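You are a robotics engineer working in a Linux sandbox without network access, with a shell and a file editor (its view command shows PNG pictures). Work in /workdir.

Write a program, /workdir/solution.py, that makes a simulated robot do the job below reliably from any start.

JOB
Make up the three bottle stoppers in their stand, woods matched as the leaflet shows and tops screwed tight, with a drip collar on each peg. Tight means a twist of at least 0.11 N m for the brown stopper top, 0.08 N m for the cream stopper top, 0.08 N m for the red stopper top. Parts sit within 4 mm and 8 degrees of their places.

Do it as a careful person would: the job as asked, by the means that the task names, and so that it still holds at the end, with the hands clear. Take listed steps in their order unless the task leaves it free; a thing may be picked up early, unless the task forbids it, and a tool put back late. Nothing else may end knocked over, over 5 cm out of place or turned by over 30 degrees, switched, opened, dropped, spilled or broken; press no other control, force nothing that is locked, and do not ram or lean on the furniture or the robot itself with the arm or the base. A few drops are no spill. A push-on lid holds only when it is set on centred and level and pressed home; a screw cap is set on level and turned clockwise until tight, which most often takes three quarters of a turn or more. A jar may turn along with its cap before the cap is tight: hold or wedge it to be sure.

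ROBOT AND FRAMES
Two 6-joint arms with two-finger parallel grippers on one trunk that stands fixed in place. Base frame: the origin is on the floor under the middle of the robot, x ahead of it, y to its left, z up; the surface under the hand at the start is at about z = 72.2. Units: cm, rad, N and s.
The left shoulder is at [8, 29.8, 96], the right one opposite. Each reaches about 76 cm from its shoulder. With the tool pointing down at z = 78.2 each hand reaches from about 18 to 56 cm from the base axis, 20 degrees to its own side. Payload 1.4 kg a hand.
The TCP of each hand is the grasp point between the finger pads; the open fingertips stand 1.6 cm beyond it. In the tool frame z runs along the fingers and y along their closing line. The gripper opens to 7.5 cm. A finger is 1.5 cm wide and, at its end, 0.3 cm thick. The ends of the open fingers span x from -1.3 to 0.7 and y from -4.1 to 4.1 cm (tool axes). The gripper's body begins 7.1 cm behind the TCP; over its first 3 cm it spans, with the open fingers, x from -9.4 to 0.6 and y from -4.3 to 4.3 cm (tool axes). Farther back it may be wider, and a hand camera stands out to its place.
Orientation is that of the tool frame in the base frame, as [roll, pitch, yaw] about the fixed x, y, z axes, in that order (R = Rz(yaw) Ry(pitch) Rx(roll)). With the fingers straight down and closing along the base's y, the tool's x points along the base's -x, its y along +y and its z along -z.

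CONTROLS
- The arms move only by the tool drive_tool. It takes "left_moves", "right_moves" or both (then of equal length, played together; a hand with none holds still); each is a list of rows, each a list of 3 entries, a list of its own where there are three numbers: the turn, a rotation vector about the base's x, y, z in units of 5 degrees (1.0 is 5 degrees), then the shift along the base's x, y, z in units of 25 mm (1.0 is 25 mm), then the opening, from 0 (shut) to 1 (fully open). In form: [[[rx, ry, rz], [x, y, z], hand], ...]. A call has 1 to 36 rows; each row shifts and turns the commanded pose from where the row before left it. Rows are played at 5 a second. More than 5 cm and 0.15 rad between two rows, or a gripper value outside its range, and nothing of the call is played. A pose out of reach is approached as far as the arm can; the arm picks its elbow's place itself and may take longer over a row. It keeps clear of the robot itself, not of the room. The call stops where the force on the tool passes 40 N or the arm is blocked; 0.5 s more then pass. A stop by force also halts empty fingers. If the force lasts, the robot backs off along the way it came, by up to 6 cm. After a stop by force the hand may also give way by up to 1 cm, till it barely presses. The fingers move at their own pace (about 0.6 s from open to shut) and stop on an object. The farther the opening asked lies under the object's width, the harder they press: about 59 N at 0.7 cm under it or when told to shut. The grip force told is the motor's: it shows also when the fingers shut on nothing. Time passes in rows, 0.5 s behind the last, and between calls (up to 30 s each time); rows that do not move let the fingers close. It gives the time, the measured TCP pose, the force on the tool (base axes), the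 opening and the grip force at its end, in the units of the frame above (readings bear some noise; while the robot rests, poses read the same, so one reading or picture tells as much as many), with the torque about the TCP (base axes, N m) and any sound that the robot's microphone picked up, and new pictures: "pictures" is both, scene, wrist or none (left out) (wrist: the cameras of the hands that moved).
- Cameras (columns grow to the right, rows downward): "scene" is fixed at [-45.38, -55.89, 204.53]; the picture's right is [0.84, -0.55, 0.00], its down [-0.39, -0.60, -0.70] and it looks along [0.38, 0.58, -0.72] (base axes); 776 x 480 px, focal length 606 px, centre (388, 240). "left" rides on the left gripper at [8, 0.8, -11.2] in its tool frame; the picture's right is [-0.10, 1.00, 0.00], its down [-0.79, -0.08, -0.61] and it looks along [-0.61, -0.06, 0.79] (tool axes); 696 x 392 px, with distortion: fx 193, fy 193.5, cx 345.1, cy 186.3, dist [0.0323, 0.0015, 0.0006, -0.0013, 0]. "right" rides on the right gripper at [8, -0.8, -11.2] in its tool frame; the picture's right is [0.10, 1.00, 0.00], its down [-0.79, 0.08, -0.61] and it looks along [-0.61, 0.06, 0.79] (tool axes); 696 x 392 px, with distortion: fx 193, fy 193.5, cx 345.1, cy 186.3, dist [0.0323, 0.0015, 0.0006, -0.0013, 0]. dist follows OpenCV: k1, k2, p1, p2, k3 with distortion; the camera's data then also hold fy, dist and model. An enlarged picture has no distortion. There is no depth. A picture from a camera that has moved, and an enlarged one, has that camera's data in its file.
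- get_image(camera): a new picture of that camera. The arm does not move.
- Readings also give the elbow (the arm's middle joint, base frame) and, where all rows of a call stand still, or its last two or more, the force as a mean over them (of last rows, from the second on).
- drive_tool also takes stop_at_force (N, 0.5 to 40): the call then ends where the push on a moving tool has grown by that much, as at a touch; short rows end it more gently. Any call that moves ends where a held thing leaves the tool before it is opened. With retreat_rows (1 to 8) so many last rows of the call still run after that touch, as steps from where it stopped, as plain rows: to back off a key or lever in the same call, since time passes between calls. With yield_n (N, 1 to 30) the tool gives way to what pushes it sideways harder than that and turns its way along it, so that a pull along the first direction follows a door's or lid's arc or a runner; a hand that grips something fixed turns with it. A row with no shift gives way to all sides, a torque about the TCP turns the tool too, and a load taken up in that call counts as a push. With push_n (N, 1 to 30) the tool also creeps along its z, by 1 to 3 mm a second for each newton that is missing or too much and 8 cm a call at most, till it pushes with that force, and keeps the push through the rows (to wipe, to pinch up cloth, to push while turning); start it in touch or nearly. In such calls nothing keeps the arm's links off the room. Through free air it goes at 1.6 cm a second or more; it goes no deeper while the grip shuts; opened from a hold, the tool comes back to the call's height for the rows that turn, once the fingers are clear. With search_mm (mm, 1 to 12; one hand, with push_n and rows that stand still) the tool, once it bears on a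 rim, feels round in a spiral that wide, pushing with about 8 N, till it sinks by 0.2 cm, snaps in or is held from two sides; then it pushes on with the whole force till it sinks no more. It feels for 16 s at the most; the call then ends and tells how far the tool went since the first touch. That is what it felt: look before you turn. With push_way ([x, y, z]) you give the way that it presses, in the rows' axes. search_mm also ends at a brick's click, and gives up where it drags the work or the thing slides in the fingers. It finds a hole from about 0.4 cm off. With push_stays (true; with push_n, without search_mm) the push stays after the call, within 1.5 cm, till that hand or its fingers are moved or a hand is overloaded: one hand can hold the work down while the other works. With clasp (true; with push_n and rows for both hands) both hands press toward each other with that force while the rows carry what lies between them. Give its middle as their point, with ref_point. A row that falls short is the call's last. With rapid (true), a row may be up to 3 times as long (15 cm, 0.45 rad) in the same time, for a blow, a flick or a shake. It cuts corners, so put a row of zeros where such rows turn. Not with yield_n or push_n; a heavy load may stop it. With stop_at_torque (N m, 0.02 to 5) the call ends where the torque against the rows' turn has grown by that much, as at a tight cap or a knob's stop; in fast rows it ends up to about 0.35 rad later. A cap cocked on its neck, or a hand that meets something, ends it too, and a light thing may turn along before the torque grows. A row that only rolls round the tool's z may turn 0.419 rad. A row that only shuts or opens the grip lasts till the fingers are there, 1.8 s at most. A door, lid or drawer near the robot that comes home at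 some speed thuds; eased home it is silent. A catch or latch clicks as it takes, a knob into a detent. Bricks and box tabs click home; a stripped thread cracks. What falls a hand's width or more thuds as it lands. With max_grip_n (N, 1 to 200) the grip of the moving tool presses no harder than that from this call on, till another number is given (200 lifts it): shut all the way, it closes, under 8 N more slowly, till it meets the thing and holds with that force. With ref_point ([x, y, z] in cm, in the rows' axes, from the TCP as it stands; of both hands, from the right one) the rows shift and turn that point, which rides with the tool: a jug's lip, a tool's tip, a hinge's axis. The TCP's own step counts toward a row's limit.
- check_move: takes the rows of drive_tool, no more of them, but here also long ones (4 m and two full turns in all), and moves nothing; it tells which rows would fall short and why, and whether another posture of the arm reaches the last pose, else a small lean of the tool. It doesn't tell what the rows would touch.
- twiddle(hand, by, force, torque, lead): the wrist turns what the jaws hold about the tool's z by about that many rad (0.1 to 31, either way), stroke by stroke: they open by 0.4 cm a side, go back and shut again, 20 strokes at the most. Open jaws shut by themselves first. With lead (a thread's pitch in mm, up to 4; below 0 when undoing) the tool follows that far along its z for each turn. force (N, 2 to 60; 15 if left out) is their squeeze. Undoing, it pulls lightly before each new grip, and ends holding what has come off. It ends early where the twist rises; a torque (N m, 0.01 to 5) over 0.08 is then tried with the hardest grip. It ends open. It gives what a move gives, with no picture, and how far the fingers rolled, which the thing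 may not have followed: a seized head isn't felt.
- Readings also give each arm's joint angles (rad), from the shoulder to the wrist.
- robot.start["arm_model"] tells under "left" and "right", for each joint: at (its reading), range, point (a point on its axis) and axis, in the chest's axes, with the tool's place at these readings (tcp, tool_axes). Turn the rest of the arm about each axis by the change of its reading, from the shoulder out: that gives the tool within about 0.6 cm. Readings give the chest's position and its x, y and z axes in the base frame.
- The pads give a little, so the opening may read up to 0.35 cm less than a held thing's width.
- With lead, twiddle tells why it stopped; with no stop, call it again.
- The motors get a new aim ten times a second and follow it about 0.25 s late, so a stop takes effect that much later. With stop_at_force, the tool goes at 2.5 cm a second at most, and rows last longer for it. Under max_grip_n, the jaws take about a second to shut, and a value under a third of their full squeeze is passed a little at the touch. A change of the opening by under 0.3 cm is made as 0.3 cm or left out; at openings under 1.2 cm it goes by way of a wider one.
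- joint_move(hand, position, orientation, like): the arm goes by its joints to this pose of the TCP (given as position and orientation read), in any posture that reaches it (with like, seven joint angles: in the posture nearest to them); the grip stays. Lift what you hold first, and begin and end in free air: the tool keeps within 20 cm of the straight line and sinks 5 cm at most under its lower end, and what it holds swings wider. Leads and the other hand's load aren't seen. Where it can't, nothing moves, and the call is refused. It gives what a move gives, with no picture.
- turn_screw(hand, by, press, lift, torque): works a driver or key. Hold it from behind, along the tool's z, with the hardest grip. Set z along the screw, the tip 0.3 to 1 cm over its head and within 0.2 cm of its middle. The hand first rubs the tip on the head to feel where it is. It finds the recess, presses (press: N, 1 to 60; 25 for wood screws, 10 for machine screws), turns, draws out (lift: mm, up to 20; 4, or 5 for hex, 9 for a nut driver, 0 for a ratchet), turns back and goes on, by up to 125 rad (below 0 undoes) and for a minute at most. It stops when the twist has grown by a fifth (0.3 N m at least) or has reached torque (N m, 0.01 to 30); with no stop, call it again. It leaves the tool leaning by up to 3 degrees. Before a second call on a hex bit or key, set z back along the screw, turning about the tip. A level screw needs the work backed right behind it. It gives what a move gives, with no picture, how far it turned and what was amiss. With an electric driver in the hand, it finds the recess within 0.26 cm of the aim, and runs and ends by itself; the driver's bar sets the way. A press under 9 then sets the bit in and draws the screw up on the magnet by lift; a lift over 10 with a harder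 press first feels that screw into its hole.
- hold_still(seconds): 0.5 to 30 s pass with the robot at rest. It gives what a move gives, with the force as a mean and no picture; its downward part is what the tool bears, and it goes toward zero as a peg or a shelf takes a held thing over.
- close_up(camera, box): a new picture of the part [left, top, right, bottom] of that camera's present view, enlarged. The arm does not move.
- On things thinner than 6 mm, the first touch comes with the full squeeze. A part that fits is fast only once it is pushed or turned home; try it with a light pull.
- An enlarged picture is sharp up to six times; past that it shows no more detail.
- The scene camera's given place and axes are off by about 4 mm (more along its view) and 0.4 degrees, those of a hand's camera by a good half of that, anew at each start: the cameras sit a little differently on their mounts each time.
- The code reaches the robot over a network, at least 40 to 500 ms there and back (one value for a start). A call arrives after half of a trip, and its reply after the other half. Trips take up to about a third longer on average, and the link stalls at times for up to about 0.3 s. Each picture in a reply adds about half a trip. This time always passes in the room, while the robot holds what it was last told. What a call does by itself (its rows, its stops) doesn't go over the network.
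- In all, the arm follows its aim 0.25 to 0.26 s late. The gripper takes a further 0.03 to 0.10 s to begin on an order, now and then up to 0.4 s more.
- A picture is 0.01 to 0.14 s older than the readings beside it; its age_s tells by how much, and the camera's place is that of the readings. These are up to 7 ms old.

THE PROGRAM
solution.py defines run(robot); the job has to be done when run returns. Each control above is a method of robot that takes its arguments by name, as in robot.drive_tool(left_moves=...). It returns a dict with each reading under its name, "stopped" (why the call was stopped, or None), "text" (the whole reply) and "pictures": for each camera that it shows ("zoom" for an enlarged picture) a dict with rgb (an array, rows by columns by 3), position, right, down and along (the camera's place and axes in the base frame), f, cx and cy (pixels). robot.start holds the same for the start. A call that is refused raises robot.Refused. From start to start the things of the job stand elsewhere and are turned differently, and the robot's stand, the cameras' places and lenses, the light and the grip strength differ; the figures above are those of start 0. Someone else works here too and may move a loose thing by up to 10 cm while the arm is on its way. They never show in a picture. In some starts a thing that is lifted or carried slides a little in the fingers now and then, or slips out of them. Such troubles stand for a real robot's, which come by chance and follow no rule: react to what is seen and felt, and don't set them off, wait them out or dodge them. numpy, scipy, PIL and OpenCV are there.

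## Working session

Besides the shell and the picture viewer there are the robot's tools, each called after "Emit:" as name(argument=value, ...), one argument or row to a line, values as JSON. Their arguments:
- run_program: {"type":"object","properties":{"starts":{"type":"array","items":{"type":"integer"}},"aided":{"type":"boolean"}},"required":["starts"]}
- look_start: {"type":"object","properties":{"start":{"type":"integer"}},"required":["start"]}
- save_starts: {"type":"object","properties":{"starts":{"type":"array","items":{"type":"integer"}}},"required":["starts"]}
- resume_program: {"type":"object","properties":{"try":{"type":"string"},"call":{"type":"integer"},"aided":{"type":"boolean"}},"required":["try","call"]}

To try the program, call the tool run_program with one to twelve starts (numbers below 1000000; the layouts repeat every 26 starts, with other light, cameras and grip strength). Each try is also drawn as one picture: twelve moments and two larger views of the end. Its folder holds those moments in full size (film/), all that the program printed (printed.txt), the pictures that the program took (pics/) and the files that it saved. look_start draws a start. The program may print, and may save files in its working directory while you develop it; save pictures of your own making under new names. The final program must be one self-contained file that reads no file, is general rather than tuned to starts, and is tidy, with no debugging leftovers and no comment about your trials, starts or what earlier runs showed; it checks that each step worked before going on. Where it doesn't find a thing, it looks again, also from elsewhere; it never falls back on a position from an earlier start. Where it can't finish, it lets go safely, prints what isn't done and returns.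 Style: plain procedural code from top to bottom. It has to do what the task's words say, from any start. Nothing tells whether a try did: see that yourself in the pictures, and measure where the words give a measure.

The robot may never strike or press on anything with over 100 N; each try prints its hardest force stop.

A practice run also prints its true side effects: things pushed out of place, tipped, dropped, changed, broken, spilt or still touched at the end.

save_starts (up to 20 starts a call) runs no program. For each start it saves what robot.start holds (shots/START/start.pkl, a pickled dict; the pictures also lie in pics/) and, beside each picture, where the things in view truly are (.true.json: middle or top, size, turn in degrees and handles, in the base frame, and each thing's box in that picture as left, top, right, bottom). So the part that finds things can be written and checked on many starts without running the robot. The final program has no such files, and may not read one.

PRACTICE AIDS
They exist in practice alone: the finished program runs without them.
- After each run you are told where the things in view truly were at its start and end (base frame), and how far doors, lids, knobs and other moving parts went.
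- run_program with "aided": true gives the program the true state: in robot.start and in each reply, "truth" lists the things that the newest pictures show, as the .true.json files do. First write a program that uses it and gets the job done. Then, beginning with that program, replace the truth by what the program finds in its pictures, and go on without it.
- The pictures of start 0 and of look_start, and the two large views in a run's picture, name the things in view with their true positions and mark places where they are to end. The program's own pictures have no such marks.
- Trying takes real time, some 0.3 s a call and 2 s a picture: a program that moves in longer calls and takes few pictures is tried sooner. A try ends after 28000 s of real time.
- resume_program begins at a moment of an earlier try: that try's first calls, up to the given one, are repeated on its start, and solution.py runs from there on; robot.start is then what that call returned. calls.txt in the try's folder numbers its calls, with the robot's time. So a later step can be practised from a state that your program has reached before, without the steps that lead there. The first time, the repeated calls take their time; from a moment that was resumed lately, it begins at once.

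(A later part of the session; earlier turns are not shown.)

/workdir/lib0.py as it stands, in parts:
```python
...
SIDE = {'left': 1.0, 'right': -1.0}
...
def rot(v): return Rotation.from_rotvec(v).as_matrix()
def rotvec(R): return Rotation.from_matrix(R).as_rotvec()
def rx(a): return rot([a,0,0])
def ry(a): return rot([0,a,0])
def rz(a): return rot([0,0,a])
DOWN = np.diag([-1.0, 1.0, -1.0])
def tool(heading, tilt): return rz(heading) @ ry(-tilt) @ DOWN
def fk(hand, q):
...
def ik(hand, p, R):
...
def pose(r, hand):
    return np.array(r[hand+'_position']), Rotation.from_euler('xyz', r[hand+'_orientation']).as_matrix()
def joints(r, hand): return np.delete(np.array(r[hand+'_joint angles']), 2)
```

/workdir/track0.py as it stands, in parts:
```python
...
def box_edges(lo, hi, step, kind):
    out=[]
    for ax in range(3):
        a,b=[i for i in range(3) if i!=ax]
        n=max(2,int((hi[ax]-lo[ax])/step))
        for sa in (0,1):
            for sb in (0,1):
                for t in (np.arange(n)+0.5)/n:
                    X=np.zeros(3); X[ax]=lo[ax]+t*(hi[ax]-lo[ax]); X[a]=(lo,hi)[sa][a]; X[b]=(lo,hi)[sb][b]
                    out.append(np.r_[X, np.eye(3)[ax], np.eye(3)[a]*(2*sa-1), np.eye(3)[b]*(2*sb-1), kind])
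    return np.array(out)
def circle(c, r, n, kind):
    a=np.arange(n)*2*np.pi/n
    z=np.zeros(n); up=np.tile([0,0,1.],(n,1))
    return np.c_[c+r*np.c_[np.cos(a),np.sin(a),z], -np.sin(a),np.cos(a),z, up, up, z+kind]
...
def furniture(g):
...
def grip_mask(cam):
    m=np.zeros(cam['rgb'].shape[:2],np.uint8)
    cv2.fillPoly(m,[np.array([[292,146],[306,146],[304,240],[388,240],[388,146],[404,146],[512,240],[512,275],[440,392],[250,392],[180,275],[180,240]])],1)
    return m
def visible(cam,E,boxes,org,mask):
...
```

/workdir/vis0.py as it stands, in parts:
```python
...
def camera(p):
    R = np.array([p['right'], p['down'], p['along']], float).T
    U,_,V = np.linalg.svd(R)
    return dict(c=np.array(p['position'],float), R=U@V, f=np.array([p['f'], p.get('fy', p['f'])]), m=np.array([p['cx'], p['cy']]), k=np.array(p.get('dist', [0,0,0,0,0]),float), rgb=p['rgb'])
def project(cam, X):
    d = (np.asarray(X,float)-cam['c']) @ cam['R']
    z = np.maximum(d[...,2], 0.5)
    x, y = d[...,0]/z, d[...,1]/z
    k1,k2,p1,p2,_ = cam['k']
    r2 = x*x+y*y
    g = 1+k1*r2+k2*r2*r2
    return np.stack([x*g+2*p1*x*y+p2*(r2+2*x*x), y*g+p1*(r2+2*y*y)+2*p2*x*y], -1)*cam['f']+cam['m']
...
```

```bash
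cd /workdir; sed -i "s/^G = dict.*/G = dict(sx=4.0, sy=13.5, sh=4.2, hole=5.8, hr=0.95, bx=16., by=40., bc=-6., rc=-6., ry=22.5, rx=8.8, rw=1.8, rh=4., rhole=7.0, rr=0.97)/" track0.py; python3 track0.py >/dev/null; sed -i 's/range(3)/range(4)/; s/if o\[.st.\]!=5: continue/continue/' ba.py; python3 ba.py; python3 - <<'EOF'
from track0 import *
from PIL import Image
out=pickle.load(open('track2.pkl','rb'))
ims=[]
for k in (0,17):
    o=out[k]; c=o['cam']; E,b=furniture(G); ok=visible(c,E,b,o['org'],grip_mask(c))
    im=cv2.resize(c['rgb'][:240,100:],None,fx=3,fy=3,interpolation=cv2.INTER_CUBIC)
    for u in project(c,E[ok,:3]+o['org']): cv2.circle(im,tuple(np.round((u-[100,0]+0.5)*3-0.5).astype(int)),1,(0,255,0),-1)
    ims.append(im)
Image.fromarray(np.vstack(ims)).save('v/a.png')
EOF
```

```text
{'sx': 3.99, 'sy': 13.5, 'sh': 4.22, 'hole': 5.81, 'hr': 0.95, 'bx': 16.02, 'by': 40.08, 'bc': -6.02, 'rc': -6.01, 'ry': 22.54, 'rx': 8.83, 'rw': 1.84, 'rh': 4.04, 'rhole': 7.02, 'rr': 0.98} 0.9091572012223414
{'sx': 3.99, 'sy': 13.5, 'sh': 4.22, 'hole': 5.81, 'hr': 0.95, 'bx': 16.02, 'by': 40.08, 'bc': -6.03, 'rc': -6.02, 'ry': 22.54, 'rx': 8.83, 'rw': 1.84, 'rh': 4.04, 'rhole': 7.02, 'rr': 0.98} 0.9157342522756409
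{'sx': 3.99, 'sy': 13.5, 'sh': 4.22, 'hole': 5.81, 'hr': 0.95, 'bx': 16.02, 'by': 40.08, 'bc': -6.03, 'rc': -6.02, 'ry': 22.54, 'rx': 8.83, 'rw': 1.84, 'rh': 4.04, 'rhole': 7.02, 'rr': 0.98} 0.9160555810063448
{'sx': 3.99, 'sy': 13.5, 'sh': 4.22, 'hole': 5.81, 'hr': 0.95, 'bx': 16.02, 'by': 40.08, 'bc': -6.03, 'rc': -6.02, 'ry': 22.54, 'rx': 8.83, 'rw': 1.84, 'rh': 4.04, 'rhole': 7.02, 'rr': 0.98} 0.9161131319416982
```

View /workdir/v/a.png

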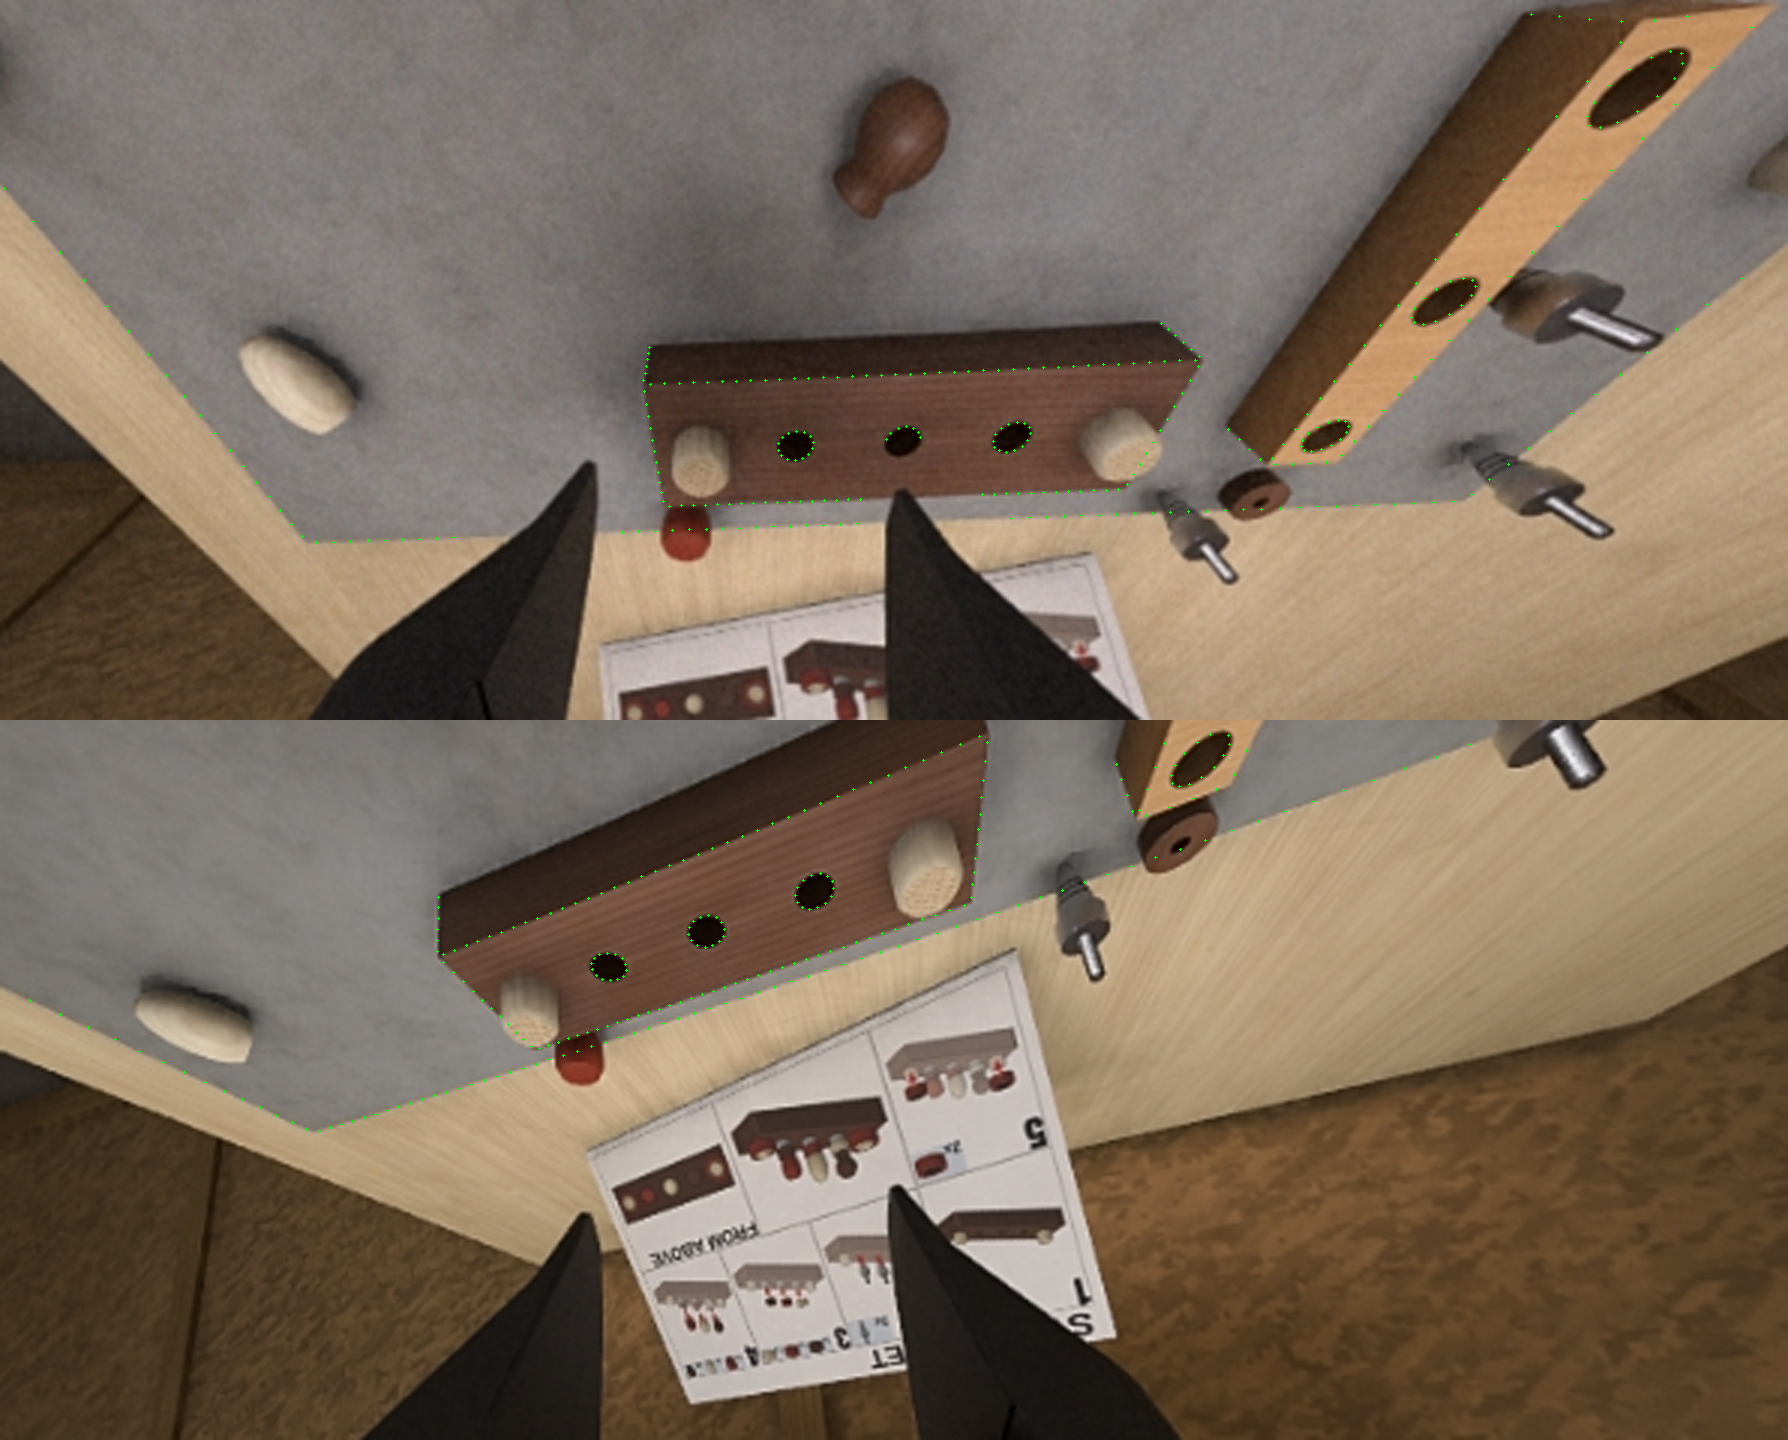

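```bash
cd /workdir; cat > errm.py <<'EOF'
from track0 import *
from scipy.optimize import least_squares
out=pickle.load(open('track2.pkl','rb'))
def torques(h,q):
    # gravity levers: derivative of heights of three masses wrt joints
    def hs(q):
        p,R=fk(h,q); 
        el=26.4*np.cos(q[1]); a=q[1]+q[2]-np.pi/2; j5=el-24.5*np.sin(a)+6*np.cos(a)
        return 1.2*el+0.8*j5+1.0*(p+R@[-4.4,0,-12])[2]
    return -np.array([(hs(q+e*1e-4)-hs(q))/1e-4 for e in np.eye(6)])*0.0981
def model(o,x,mode):
    q=o['q']; t=o['t']
    dq=x[:6].copy()
    if mode>=1: dq=dq+x[12:18]*t
    if mode>=2: dq=dq+x[18:24]*np.tanh(t/0.05)
    if mode>=3: dq=dq+x[24:30]*(q-np.array([0.5,.4,1.5,.8,1.57,0]))
    p0,R0=fk(o['h'],q); p1,R1=fk(o['h'],q+dq)
    D=R1@R0.T
    c=p1+D@(o['cam0']['c']-p0)+R1@x[6:9]
    return c,rot(R1@x[9:12])@D@o['cam0']['R']
for o in out: o['t']=torques(o['h'],o['q'])
for st in (5,2,16):
  for h in SIDE:
    O=[o for o in out if o['st']==st and o['h']==h and o['frac']>0.75]
    for mode in (0,1,2,3):
        def res(x):
            r=[]
            for o in O:
                c,R=model(o,x,mode)
                r.append(np.r_[(c-o['cam']['c']),rotvec(R@o['cam']['R'].T)*25])
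            return np.r_[np.ravel(r),x[:6]*0.5,x[6:9]*0.2,x[9:12]*10,x[12:18]*1,x[18:]*2]
        s=least_squares(res,np.zeros(30),loss='soft_l1',f_scale=0.1); r=s.fun[:6*len(O)].reshape(-1,6)
        x=s.x
        print(st,h[0],mode,len(O),'rms',np.sqrt((r[:,:3]**2).mean()).round(3),np.degrees(np.sqrt((r[:,3:]**2).mean())/25).round(2),'off',np.degrees(x[:6]),'cam',x[6:9],np.degrees(x[9:12]),np.degrees(x[6+6*mode:12+6*mode]) if mode else '')
EOF
python3 errm.py
```

```text
5 l 0 16 rms 0.121 0.15 off [-0.51  1.09 -0.94  2.48  0.59 -1.77] cam [-0.26 -0.08  0.04] [0.08 0.1  0.01] 
5 l 1 16 rms 0.118 0.14 off [-0.52  0.95 -3.79  2.65  0.61 -1.76] cam [-0.27 -0.09  0.09] [0.09 0.03 0.02] [ 0.    0.01  0.58 -0.12  0.41  0.  ]
5 l 2 16 rms 0.116 0.13 off [-0.52  0.93 -3.84  2.45  0.71 -1.75] cam [-0.28 -0.1   0.1 ] [ 0.12 -0.02  0.02] [-0.    0.06 -0.23  0.39  0.25  0.  ]
5 l 3 16 rms 0.099 0.14 off [-0.33  1.37 -3.7   2.1   0.72 -1.72] cam [-0.22 -0.08 -0.02] [0.11 0.01 0.02] [-0.73  0.4   0.29  0.41 -0.61 -0.2 ]
5 r 0 16 rms 0.109 0.12 off [-0.61 -0.86  1.3  -0.83 -0.98  4.01] cam [-0.1  -0.18 -0.15] [ 0.06 -0.12  0.06] 
5 r 1 16 rms 0.075 0.11 off [-0.59 -1.81  2.6  -0.94 -0.93  4.05] cam [-0.02 -0.2  -0.04] [ 0.01 -0.05  0.06] [ 0.    0.12 -0.32  0.86 -0.12  0.  ]
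5 r 2 16 rms 0.075 0.11 off [-0.59 -1.71  2.46 -1.03 -0.93  4.05] cam [-0.02 -0.2  -0.04] [ 0.01 -0.06  0.06] [ 0.   -0.11  0.15  0.1   0.01 -0.  ]
5 r 3 16 rms 0.065 0.12 off [-0.63 -2.36  3.56 -1.3  -0.92  4.06] cam [-0.05 -0.18 -0.08] [0.   0.05 0.06] [ 0.21 -0.91 -0.44 -0.14 -0.16 -0.05]
2 l 0 16 rms 0.094 0.15 off [-0.2   0.72 -0.62  1.82  0.86 -0.02] cam [-0.19  0.08 -0.33] [ 0.12  0.02 -0.03] 
2 l 1 16 rms 0.093 0.14 off [-0.2   0.41 -2.34  1.85  0.89 -0.  ] cam [-0.19  0.07 -0.28] [ 0.15  0.01 -0.03] [-0.    0.03  0.35  0.19  0.11  0.  ]
2 l 2 16 rms 0.091 0.13 off [-0.2   0.41 -2.42  1.75  0.97  0.01] cam [-0.2   0.06 -0.27] [ 0.15 -0.06 -0.03] [ 0.    0.03 -0.15  0.24  0.29 -0.  ]
2 l 3 16 rms 0.076 0.13 off [-0.06  0.29 -2.14  1.43  0.97  0.03] cam [-0.14  0.08 -0.35] [ 0.14 -0.01 -0.03] [-0.56  0.04  0.41  0.5  -0.4  -0.18]
2 r 0 16 rms 0.075 0.12 off [-0.05 -0.13  0.45  0.03  0.25  1.92] cam [ 0.32  0.2  -0.41] [-0.17 -0.04 -0.05] 
2 r 1 16 rms 0.063 0.11 off [-0.04 -0.86 -0.06  0.05  0.29  1.95] cam [ 0.38  0.18 -0.31] [-0.22  0.01 -0.05] [-0.    0.09  0.07  0.42 -0.16  0.  ]
2 r 2 16 rms 0.063 0.11 off [-0.03 -0.8  -0.03 -0.1   0.29  1.95] cam [ 0.37  0.18 -0.31] [-0.22 -0.01 -0.05] [-0.   -0.05 -0.    0.17  0.07 -0.  ]
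2 r 3 16 rms 0.061 0.11 off [-0.05 -1.06  0.43 -0.19  0.3   1.95] cam [ 0.36  0.19 -0.32] [-0.23 -0.02 -0.05] [ 0.08 -0.39 -0.19 -0.08 -0.02  0.03]
16 l 0 16 rms 0.122 0.14 off [ 0.78 -1.17  1.36 -1.55  1.45  1.36] cam [ 0.18  0.25 -0.17] [-0.32 -0.24 -0.07] 
16 l 1 16 rms 0.079 0.15 off [ 0.77 -2.    2.67 -1.44  1.48  1.38] cam [ 0.23  0.24 -0.04] [-0.31 -0.41 -0.07] [ 0.    0.12 -0.34  0.9   1.04  0.  ]
16 l 2 16 rms 0.078 0.14 off [ 0.77 -1.87  2.51 -1.17  1.49  1.39] cam [ 0.22  0.24 -0.02] [-0.34 -0.52 -0.07] [-0.   -0.12  0.15 -0.22  0.19  0.  ]
16 l 3 16 rms 0.078 0.14 off [ 0.79 -2.98  3.16 -1.21  1.48  1.4 ] cam [ 0.23  0.25 -0.04] [-0.34 -0.48 -0.07] [-0.05 -1.04  0.04 -0.02  0.55 -0.05]
16 r 0 15 rms 0.248 0.17 off [-0.8   2.9  -2.86  4.01  1.78 -4.34] cam [-0.3  -0.13 -0.  ] [-0.52 -0.02  0.02] 
16 r 1 15 rms 0.196 0.21 off [-0.84  4.02 -8.28  4.35  1.75 -4.38] cam [-0.41 -0.12 -0.17] [-0.49  0.11  0.02] [ 0.   -0.15  1.2  -1.78 -0.75  0.  ]
16 r 2 15 rms 0.197 0.21 off [-0.84  3.78 -7.91  4.16  1.74 -4.38] cam [-0.41 -0.12 -0.17] [-0.49  0.13  0.02] [-0.    0.23 -0.41  0.19 -0.05 -0.  ]
16 r 3 15 rms 0.123 0.23 off [ -0.43   5.95 -10.19   3.62   1.75  -4.34] cam [-0.37 -0.13 -0.19] [-0.42 -0.41  0.03] [-1.68  2.37  1.32  2.01  0.17  0.1 ]
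```

```bash
cd /workdir; cat > errm2.py <<'EOF'
from track0 import *
from scipy.optimize import least_squares
out=pickle.load(open('track2.pkl','rb'))
for st,h in ((16,'right'),(5,'left')):
    for o in out:
        if o['st']!=st or o['h']!=h or o['frac']<0.75: continue
        p0,R0=fk(h,o['q'])
        D=o['cam']['R']@o['cam0']['R'].T
        tcp=o['cam']['c']+D@(o['p']-o['cam0']['c'])
        print(o['q'],'dq',np.degrees(ik(h,tcp,D@o['R'])-ik(h,o['p'],o['R'])),'dp',tcp-o['p'],'sd',o['sd'][:3].max().round(2))
    print()
# general: full kinematic errors (each joint a small 6-dof perturbation)
def fkp(h,q,x):
    s=SIDE[h]; x=x.reshape(7,6)
    p=np.array([6,30*s,96.]); R=np.eye(3)
    steps=[(rz(-s*q[0]),[2,0,0]),(ry(q[1]),[0,0,26.4]),(ry(q[2]-np.pi/2),[24.5,0,6]),(ry(q[3]-np.pi/2),[0,0,-7.4]),(rx(s*(q[4]-np.pi/2)),[0,0,0]),(rz(s*q[5])@DOWN,[4.4,0,16.63]),(np.eye(3),[0,0,0])]
    for (M,t),e in zip(steps,x):
        p=p+R@e[:3]; R=R@rot(e[3:])@M; p=p+R@t
    return p,R
for st in (5,2,16):
  for h in SIDE:
    O=[o for o in out if o['st']==st and o['h']==h and o['frac']>0.75]
    for name,wt,wr in (('rot',30,0.5),('both',0.1,0.5)):
        def res(x):
            r=[]
            for o in O:
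                p0,R0=fk(h,o['q']); p1,R1=fkp(h,o['q'],x[:42]); D=R1@R0.T
                c=p1+D@(o['cam0']['c']-p0)+R1@x[42:45]
                r.append(np.r_[(c-o['cam']['c']),rotvec(D@o['cam0']['R']@o['cam']['R'].T)*25])
            return np.r_[np.ravel(r),(x[:42].reshape(7,6)*([wt]*3+[wr]*3)).ravel(),x[42:]*0.3]
        s=least_squares(res,np.zeros(45)); r=s.fun[:6*len(O)].reshape(-1,6)
        print(st,h,name,np.sqrt((r[:,:3]**2).mean()).round(3),np.degrees(np.sqrt((r[:,3:]**2).mean())/25).round(2))
        if st==16 and h=='right': print(s.x[:42].reshape(7,6)*[1,1,1,57.3,57.3,57.3])
EOF
python3 errm2.py
```

```text
[0.62 0.6  1.19 1.21 1.66 0.57] dq [-0.69  4.16 -5.99  5.66  1.68 -4.25] dp [ 0.51 -1.2  -0.27] sd 0.04
[ 0.45  0.54  1.4   0.75  0.81 -0.96] dq [-0.28  4.21 -6.12  6.54  1.52 -4.25] dp [ 0.72 -0.5  -0.98] sd 0.04
[ 0.56  0.33  1.53  0.84  1.28 -0.55] dq [-0.56  3.78 -4.53  4.94  1.39 -4.23] dp [ 0.7  -0.83 -0.77] sd 0.05
[0.89 0.47 1.33 0.79 2.07 0.67] dq [-1.38  3.1  -3.55  3.86  0.99 -5.12] dp [ 0.99 -1.49 -0.87] sd 0.05
[ 0.53 -0.04  2.04  0.48  1.22 -0.42] dq [-0.78  3.66 -3.11  3.77  1.06 -4.43] dp [ 0.8  -0.8  -1.09] sd 0.05
[ 0.57  0.07  1.99  0.39  1.02 -0.56] dq [-1.    3.59 -3.48  4.52  1.1  -4.52] dp [ 1.02 -0.82 -1.2 ] sd 0.05
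[0.9  0.34 1.39 0.93 1.65 0.15] dq [-1.54  3.3  -3.45  4.15  0.98 -5.03] dp [ 1.22 -1.39 -0.92] sd 0.07
[0.74 0.35 1.51 0.67 2.   0.54] dq [-0.95  3.12 -3.44  3.85  0.97 -4.81] dp [ 0.64 -1.22 -0.89] sd 0.04
[1.02 0.95 0.71 1.27 1.62 0.24] dq [ -1.37   6.77 -11.29   8.77   1.6   -4.77] dp [ 1.36 -1.59 -0.67] sd 0.05
[0.57 0.86 0.75 1.43 1.7  0.94] dq [ -0.63   6.28 -10.46   8.03   1.75  -4.14] dp [ 0.19 -1.32 -0.45] sd 0.04
[0.68 0.15 1.8  0.58 1.74 0.23] dq [-1.17  3.33 -3.17  3.7   1.04 -4.64] dp [ 0.79 -1.27 -0.92] sd 0.04
[ 0.66  0.4   1.41  0.64  1.37 -0.24] dq [-0.63  3.68 -4.5   5.05  1.22 -4.38] dp [ 0.82 -0.9  -1.21] sd 0.05
[ 0.87  0.88  0.81  1.36  1.45 -0.95] dq [-1.02  5.81 -9.47  7.88  1.79 -4.44] dp [ 1.06 -1.16 -0.42] sd 0.04
[ 0.59  0.13  1.98  0.52  1.25 -0.53] dq [-0.85  3.59 -3.64  4.44  1.23 -4.53] dp [ 0.79 -0.91 -0.87] sd 0.04
[ 0.84  0.38  1.52  0.9   1.45 -0.33] dq [-1.23  3.54 -4.14  4.84  1.37 -4.77] dp [ 1.1  -1.19 -0.64] sd 0.05

[ 0.55  0.46  1.28  1.07  1.48 -0.26] dq [-0.28  1.9  -2.69  3.42  0.69 -1.37] dp [-0.01  0.61 -0.21] sd 0.05
[0.86 0.2  1.6  0.77 1.96 0.53] dq [-0.76  1.52 -1.27  2.3   0.18 -2.06] dp [ 0.25  0.83 -0.65] sd 0.05
[0.65 0.77 0.7  1.3  1.73 0.38] dq [-0.11  3.69 -6.03  5.03  0.63 -1.51] dp [-0.06  0.53 -0.44] sd 0.04
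[0.58 0.2  1.68 0.87 1.74 0.39] dq [-0.22  1.84 -2.1   2.88  0.5  -1.6 ] dp [-0.04  0.51 -0.27] sd 0.04
[0.64 0.15 1.93 0.69 1.92 0.71] dq [-0.69  1.69 -1.72  2.47  0.41 -1.84] dp [ 0.08  0.75 -0.31] sd 0.03
[0.8  0.34 1.56 0.49 1.75 0.19] dq [-0.59  1.47 -1.51  2.8   0.29 -1.88] dp [ 0.22  0.82 -0.81] sd 0.08
[0.7  0.03 1.92 0.83 1.8  0.55] dq [-0.43  1.5  -1.33  2.32  0.45 -1.89] dp [-0.03  0.67 -0.28] sd 0.04
[0.88 1.01 0.62 1.06 1.74 0.34] dq [-0.63  4.67 -8.15  6.44  0.52 -1.78] dp [ 0.32  0.99 -0.67] sd 0.03
[1.02 0.26 1.81 0.62 2.31 0.95] dq [-1.03  1.29 -0.96  1.73  0.14 -2.57] dp [ 0.42  0.93 -0.52] sd 0.04
[0.9  0.7  1.19 1.09 1.6  0.2 ] dq [-0.43  2.1  -2.66  3.43  0.84 -1.7 ] dp [ 0.24  0.82 -0.34] sd 0.04
[0.93 0.5  1.57 0.59 1.84 0.47] dq [-0.88  1.48 -1.57  2.87  0.21 -2.17] dp [ 0.34  1.07 -0.63] sd 0.03
[ 0.4   0.27  1.81  0.7   0.93 -1.  ] dq [-0.17  1.22 -1.64  3.02  0.68 -1.37] dp [-0.13  0.44 -0.31] sd 0.03
[0.91 0.54 1.32 1.04 1.79 0.74] dq [-0.72  1.79 -2.13  3.09  0.61 -1.87] dp [ 0.29  0.96 -0.36] sd 0.03
[ 0.75  0.37  1.46  1.31  1.56 -0.68] dq [-0.33  1.56 -1.72  2.54  0.73 -1.47] dp [ 0.14  0.55 -0.01] sd 0.08
[0.59 0.43 1.29 0.86 1.78 0.33] dq [-0.07  1.93 -2.45  3.12  0.46 -1.61] dp [-0.09  0.42 -0.52] sd 0.06
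[1.08 0.79 1.09 0.96 2.02 0.94] dq [-0.86  2.04 -2.57  3.3   0.4  -2.09] dp [ 0.51  1.06 -0.61] sd 0.04

5 left rot 0.096 0.12
5 left both 0.042 0.09
5 right rot 0.071 0.08
5 right both 0.032 0.08
2 left rot 0.063 0.1
2 left both 0.035 0.08
2 right rot 0.052 0.08
2 right both 0.028 0.08
16 left rot 0.093 0.09
16 left both 0.041 0.09
16 right rot 0.184 0.1
[[ 0.    0.   -0.   -0.13  0.15 -1.86]
 [ 0.   -0.   -0.   -0.13  0.56  1.02]
 [ 0.   -0.   -0.   -0.25 -0.59 -0.01]
 [ 0.   -0.    0.   -0.61 -5.39  0.69]
 [ 0.   -0.   -0.   -0.48  9.32 -0.2 ]
 [ 0.   -0.   -0.   -0.48 -0.13  4.38]
 [ 0.   -0.    0.   -0.01  0.13  0.81]]
16 right both 0.039 0.07
[[ 1.69  0.65 -0.28 -0.39 -0.37 -0.07]
 [-0.19 -0.09 -0.28 -0.07  0.34  0.35]
 [ 0.01 -0.09  0.01 -0.03 -0.46 -0.06]
 [-0.21 -0.09  0.01  0.01  3.05 -0.01]
 [-0.11 -0.09 -0.06 -0.59  1.21 -0.25]
 [-0.11  0.    0.06 -0.59 -0.02  2.37]
 [-0.13 -0.13 -0.06 -0.05  0.02 -1.08]]
```

```bash
cd /workdir; cat > errm3.py <<'EOF'
from track0 import *
from scipy.optimize import least_squares
exec(open('errm.py').read().split('def model')[0].split('\n',2)[2])
for o in out: o['t']=torques(o['h'],o['q'])
for st in (5,2,16):
  d=pickle.load(open(f'shots/{st}/start.pkl','rb'))
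  for h in SIDE:
    O=[o for o in out if o['st']==st and o['h']==h and o['frac']>0.75]
    for mode in (0,1):
        def res(x):
            r=[]
            for o in O:
                p0,R0=fk(h,o['q']); p1,R1=fk(h,o['q']+x[:6]+mode*x[15:21]*o['t']); D=R1@R0.T
                c=p1+x[6:9]+D@(o['cam0']['c']-p0)+R1@x[9:12]
                r.append(np.r_[(c-o['cam']['c']),rotvec(rot(R1@x[12:15])@D@o['cam0']['R']@o['cam']['R'].T)*25])
            return np.r_[np.ravel(r),x[:6]*0.5,x[6:9]*0.02,x[9:12]*0.2,x[12:15]*10,x[15:]*5]
        s=least_squares(res,np.zeros(21)); r=s.fun[:6*len(O)].reshape(-1,6); x=s.x
        q0=joints(d,h)
        print(st,h[0],mode,np.sqrt((r[:,:3]**2).mean()).round(3),np.degrees(np.sqrt((r[:,3:]**2).mean())/25).round(2),'off',np.degrees(x[:6]),'base',x[6:9],'cam',x[9:12],np.degrees(x[12:15]),np.degrees(x[15:]) if mode else 'at start %s'%(fk(h,q0+x[:6])[0]+x[6:9]-fk(h,q0)[0]))
EOF
python3 errm3.py
```

```text
5 l 0 0.088 0.13 off [-0.1   0.29  0.2   2.25  0.57 -1.39] base [ 0.64 -0.08 -0.05] cam [-0.13 -0.11 -0.07] [-0.1   0.02  0.02] at start [-0.32 -0.43 -0.07]
5 l 1 0.075 0.11 off [ 0.01 -0.94  0.11  2.61  0.6  -1.26] base [ 0.88 -0.18 -0.29] cam [-0.1  -0.13 -0.04] [-0.12 -0.14  0.02] [-0.    0.09  0.04  0.43  0.81  0.  ]
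5 r 0 0.064 0.11 off [-0.51  0.15  0.49 -1.06 -1.02  4.1 ] base [-0.36 -0.38  0.32] cam [-0.11 -0.15 -0.02] [ 0.16 -0.1   0.06] at start [-0.14  0.09  0.05]
5 r 1 0.053 0.1 off [-0.42 -0.86 -0.12 -0.73 -0.98  4.19] base [-0.22 -0.35  0.07] cam [-0.09 -0.15  0.  ] [ 0.15 -0.05  0.06] [-0.    0.08  0.09  0.42 -0.17  0.  ]
2 l 0 0.084 0.15 off [-0.03  0.33  0.07  1.58  0.86  0.14] base [ 0.3  -0.08  0.06] cam [-0.1   0.08 -0.36] [ 0.05 -0.01 -0.03] at start [-0.15  0.49 -0.04]
2 l 1 0.072 0.13 off [ 0.07 -0.83  0.11  1.81  0.89  0.26] base [ 0.53 -0.16 -0.14] cam [-0.07  0.06 -0.34] [ 0.05 -0.11 -0.02] [0.   0.08 0.02 0.49 0.44 0.  ]
2 r 0 0.058 0.12 off [0.15 0.28 0.01 0.04 0.23 2.1 ] base [-0.09 -0.28  0.06] cam [ 0.29  0.23 -0.36] [-0.05 -0.02 -0.06] at start [-0.11 -0.12 -0.08]
2 r 1 0.051 0.11 off [ 0.23 -0.6  -1.27  0.3   0.27  2.19] base [ 0.02 -0.27 -0.11] cam [ 0.31  0.23 -0.33] [-0.06  0.02 -0.07] [ 0.    0.08  0.24  0.24 -0.11  0.  ]
16 l 0 0.067 0.13 off [ 0.28 -0.09  0.42 -1.78  1.48  0.89] base [-0.72 -0.    0.29] cam [ 0.12  0.3  -0.05] [-0.11 -0.15 -0.08] at start [-0.54  0.55  0.17]
16 l 1 0.057 0.11 off [ 0.32 -0.88  0.44 -1.59  1.51  0.93] base [-0.58 -0.06  0.15] cam [ 0.15  0.28 -0.  ] [-0.08 -0.22 -0.08] [ 0.    0.06 -0.01  0.57  0.3   0.  ]
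16 r 0 0.065 0.11 off [ 0.03  0.47 -0.26  3.88  1.77 -3.6 ] base [ 1.38  0.3  -0.19] cam [-0.07 -0.06  0.05] [-0.12 -0.01  0.  ] at start [ 0.73 -1.43 -0.18]
16 r 1 0.061 0.11 off [ 0.07 -0.29 -0.94  4.33  1.79 -3.56] base [ 1.49  0.35 -0.46] cam [-0.06 -0.05  0.06] [-0.14 -0.   -0.  ] [-0.    0.06  0.09  0.2   0.06  0.  ]
```

```bash
cd /workdir
python3 - <<'EOF'
from vis0 import *
import json,glob
from PIL import Image, ImageDraw
def load(n):
    p=json.load(open(f'runs/004_start5/pics/{n:03d}_zoom.json')); p['rgb']=np.array(Image.open(f'runs/004_start5/pics/{n:03d}_zoom.png').convert('RGB')); return camera(p)
cams=[load(int(f[-13:-10])) for f in sorted(glob.glob('runs/004_start5/pics/*zoom.json'))]
cams=[c for c in cams if c['f'][0]>7000]
ims=[]
for P in [(53.7,35,77.3),(56.6,18.6,77.3),(56.6,-13.6,75.2),(27.4,34.8,74.2),(31.6,-39.4,74.4)]:
    P=np.array(P); c=min(cams,key=lambda c:np.linalg.norm(project(c,P)-[388,240]))
    v=P-c['c']; s=np.cross(v,[0,0,1]); s/=np.linalg.norm(s)
    a=np.arange(-3.2,3.2,1/60); b=np.arange(6,-5,-1/60)
    X=P+a[None,:,None]*s+b[:,None,None]*np.array([0,0,1])
    uv=project(c,X).astype(np.float32); im=Image.fromarray(cv2.remap(c['rgb'],uv[...,0],uv[...,1],cv2.INTER_CUBIC))
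    d=ImageDraw.Draw(im)
    for k in range(-5,7): 
        for j in range(-3,4): d.point([((j+3.2)*60+e,(6-k)*60+f) for e,f in ((0,0),(1,0),(0,1),(1,1))],fill='cyan')
    ims.append(np.array(im))
Image.fromarray(np.hstack(ims)).save('v/a.png')
EOF
```

```text
(no output)
```

View /workdir/v/a.png

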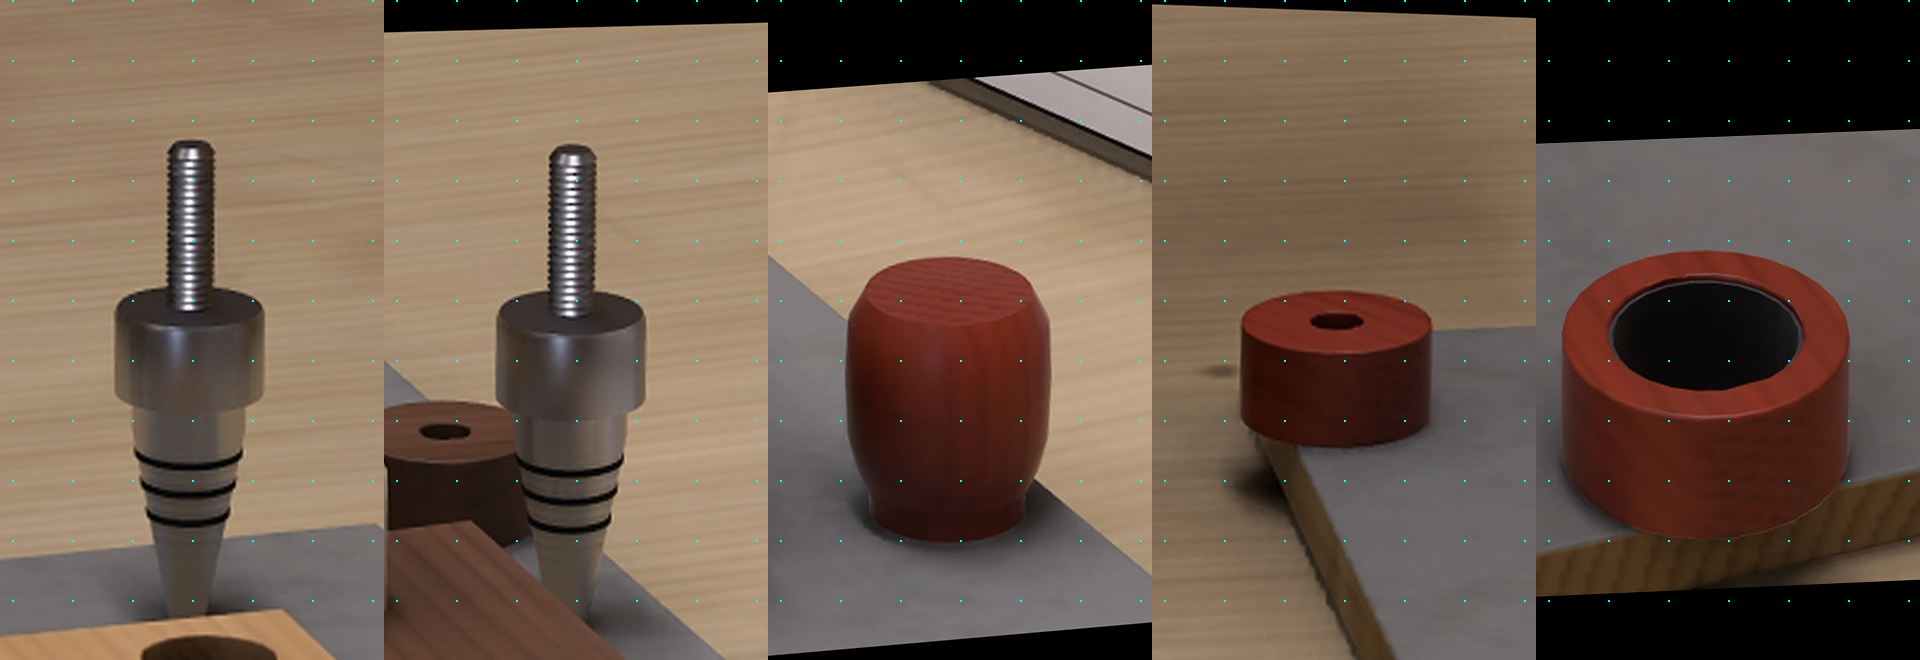

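```bash
cd /workdir; cp lib0.py solution.py; cat >> solution.py <<'EOF'
def proj(p, X):
    d = np.array(X) - p['position']
    return p['cx'] + p['f']*d@p['right']/(d@p['along']), p['cy'] + p['f']*d@p['down']/(d@p['along'])
def run(robot):
    s = robot.start
    cmd = {h: pose(s, h) for h in SIDE}
    log = {}
    def go(h, p, R, o=1.0):
        p = np.array(p, float)
        p0, R0 = cmd[h]
        v = rotvec(R @ R0.T); d = p - p0
        n = int(max(1, np.ceil(np.linalg.norm(d)/3), np.ceil(np.linalg.norm(v)/0.12)))
        rows = [[list(v/n/np.radians(5)), list(d/n/2.5), o]]*n + [[[0,0,0],[0,0,0],o]]*3
        r = robot.drive_tool(**{h+'_moves': rows}, pictures='none')
        cmd[h] = (p, R)
        return r
    for h in SIDE:
        go(h, [45, 52*SIDE[h] if h=='left' else -35, 90], tool(0,0))
        for o in (1.0, 0.45, 0.2):
            r = go(h, *cmd[h], o)
            log[h, o] = (r, robot.close_up(camera=h, box=[230,125,462,255]))
    sc = s['pictures']['scene']
    if sc['position'][1] < -110:
        for k, (hd) in enumerate((-0.25, 1.3)):
            p = np.array([45, -30, 88.]); R = tool(hd, 0)
            r = go('right', p, R, 1.0)
            u, v = proj(sc, p+R@[-2,0,-11])
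            log['scene', k] = (r, robot.close_up(camera='scene', box=[int(u-110), int(v-90), int(u+110), int(v+90)]))
    pickle.dump(log, open('log.pkl', 'wb'))
EOF
```

```text
(no output)
```

Emit:
run_program(
  starts=[5],
)

```text
start 5: the program ran to its end; ended at 23 s after 18 calls; force stops 0; side effects: none; picture: runs/006_start5/film.png
truly, at the start (base frame, cm): steel stopper cone middle [56.6, 18.6, 77.3], turned 104.0 degrees; cream spacer ring middle [38.9, 35.2, 74.2], turned 58.0 degrees; steel stopper cone middle [53.7, 35.0, 77.3], turned 63.0 degrees; red spacer ring middle [27.4, 34.8, 74.2], turned -54.0 degrees; steel stopper cone middle [42.9, 25.9, 77.3], turned 171.0 degrees; brown spacer ring middle [56.4, 23.9, 74.2], turned 175.0 degrees; wide drip collar middle [31.6, -39.4, 74.4], turned -85.0 degrees; wide drip collar middle [27.3, -8.8, 74.4], turned 179.0 degrees; brown stopper top middle [35.9, -3.2, 75.1], turned 10.0 degrees; cream stopper top middle [45.1, -33.0, 75.1], turned 113.0 degrees; red stopper top middle [56.6, -13.6, 75.2], turned 156.0 degrees; stopper parts board middle [42.5, -1.0, 74.8], turned -90.0 degrees; walnut stopper stand middle [48.5, -1.0, 76.7], turned -90.0 degrees
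truly, at the end (base frame, cm): steel stopper cone middle [56.6, 18.6, 77.3], turned 104.0 degrees; cream spacer ring middle [38.9, 35.2, 74.2], turned 58.0 degrees; steel stopper cone middle [53.7, 35.0, 77.3], turned 63.0 degrees; red spacer ring middle [27.4, 34.8, 74.2], turned -54.0 degrees; steel stopper cone middle [42.9, 25.9, 77.3], turned 171.0 degrees; brown spacer ring middle [56.4, 23.9, 74.2], turned 175.0 degrees; wide drip collar middle [31.6, -39.4, 74.4], turned -85.0 degrees; wide drip collar middle [27.3, -8.8, 74.4], turned 179.0 degrees; brown stopper top middle [35.9, -3.2, 75.1], turned 10.0 degrees; cream stopper top middle [45.1, -33.0, 75.1], turned 113.0 degrees; red stopper top middle [56.6, -13.6, 75.2], turned 156.0 degrees; walnut stopper stand middle [48.5, -1.0, 76.7], turned -90.0 degrees; stopper parts board middle [42.5, -1.0, 74.8], turned -90.0 degrees; stopper set leaflet middle [77.7, -0.7, 85.5], turned -76.0 degrees
```

```bash
cd /workdir; python3 - <<'EOF'
from vis0 import *
import glob
from PIL import Image, ImageDraw
log=pickle.load(open(sorted(glob.glob('runs/*start5/log.pkl'))[-1],'rb'))
def plane(c,p,R,o,a,b,ra,rb,k=40):
    A=np.arange(*ra,1/k); B=np.arange(*rb,1/k)
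    X=p+(np.array(o)+A[None,:,None]*np.array(a)+B[:,None,None]*np.array(b))@R.T
    uv=project(c,X).astype(np.float32); im=cv2.remap(c['rgb'],uv[...,0],uv[...,1],cv2.INTER_CUBIC)
    im=Image.fromarray((255*(im/255.)**0.55).astype(np.uint8)); d=ImageDraw.Draw(im)
    for i in range(*ra):
        for j in range(*rb):
            x,y=(i-ra[0])*k,(j-rb[0])*k; e=3 if i%5==0 and j%5==0 else 0.6
            d.ellipse([x-e,y-e,x+e,y+e],fill='red' if i==j==0 else 'cyan')
    return im
W=Image.new('RGB',(1900,1300))
r,z=log['scene',0]; p,R=pose(r,'right'); W.paste(plane(camera(z['pictures']['zoom']),p,R,[0,-3.75,0],[-1,0,0],[0,0,1],(-12,16),(-22,4),32),(0,0))
r,z=log['scene',1]; p,R=pose(r,'right'); W.paste(plane(camera(z['pictures']['zoom']),p,R,[0,0,0],[0,-1,0],[0,0,1],(-12,12),(-22,4),32),(900,0))
W.paste(Image.fromarray(log['left',1.0][1]['pictures']['zoom']['rgb']),(0,850))
W.paste(Image.fromarray(log['left',0.45][1]['pictures']['zoom']['rgb']),(700,850))
r,z=log['left',1.0]; p,R=pose(r,'left'); W.paste(plane(camera(z['pictures']['zoom']),p,R,[0,-3.75,0],[-1,0,0],[0,0,1],(-3,8),(-7,3),44),(1400,850))
W.save('v/a.png')
print([(k,v[0][k[0]+'_width']) for k,v in log.items() if k[0]!='scene'])
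EOF
```

```text
[(('left', 1.0), 7.51), (('left', 0.45), 3.33), (('left', 0.2), 1.53), (('right', 1.0), 7.51), (('right', 0.45), 3.37), (('right', 0.2), 1.46)]
```

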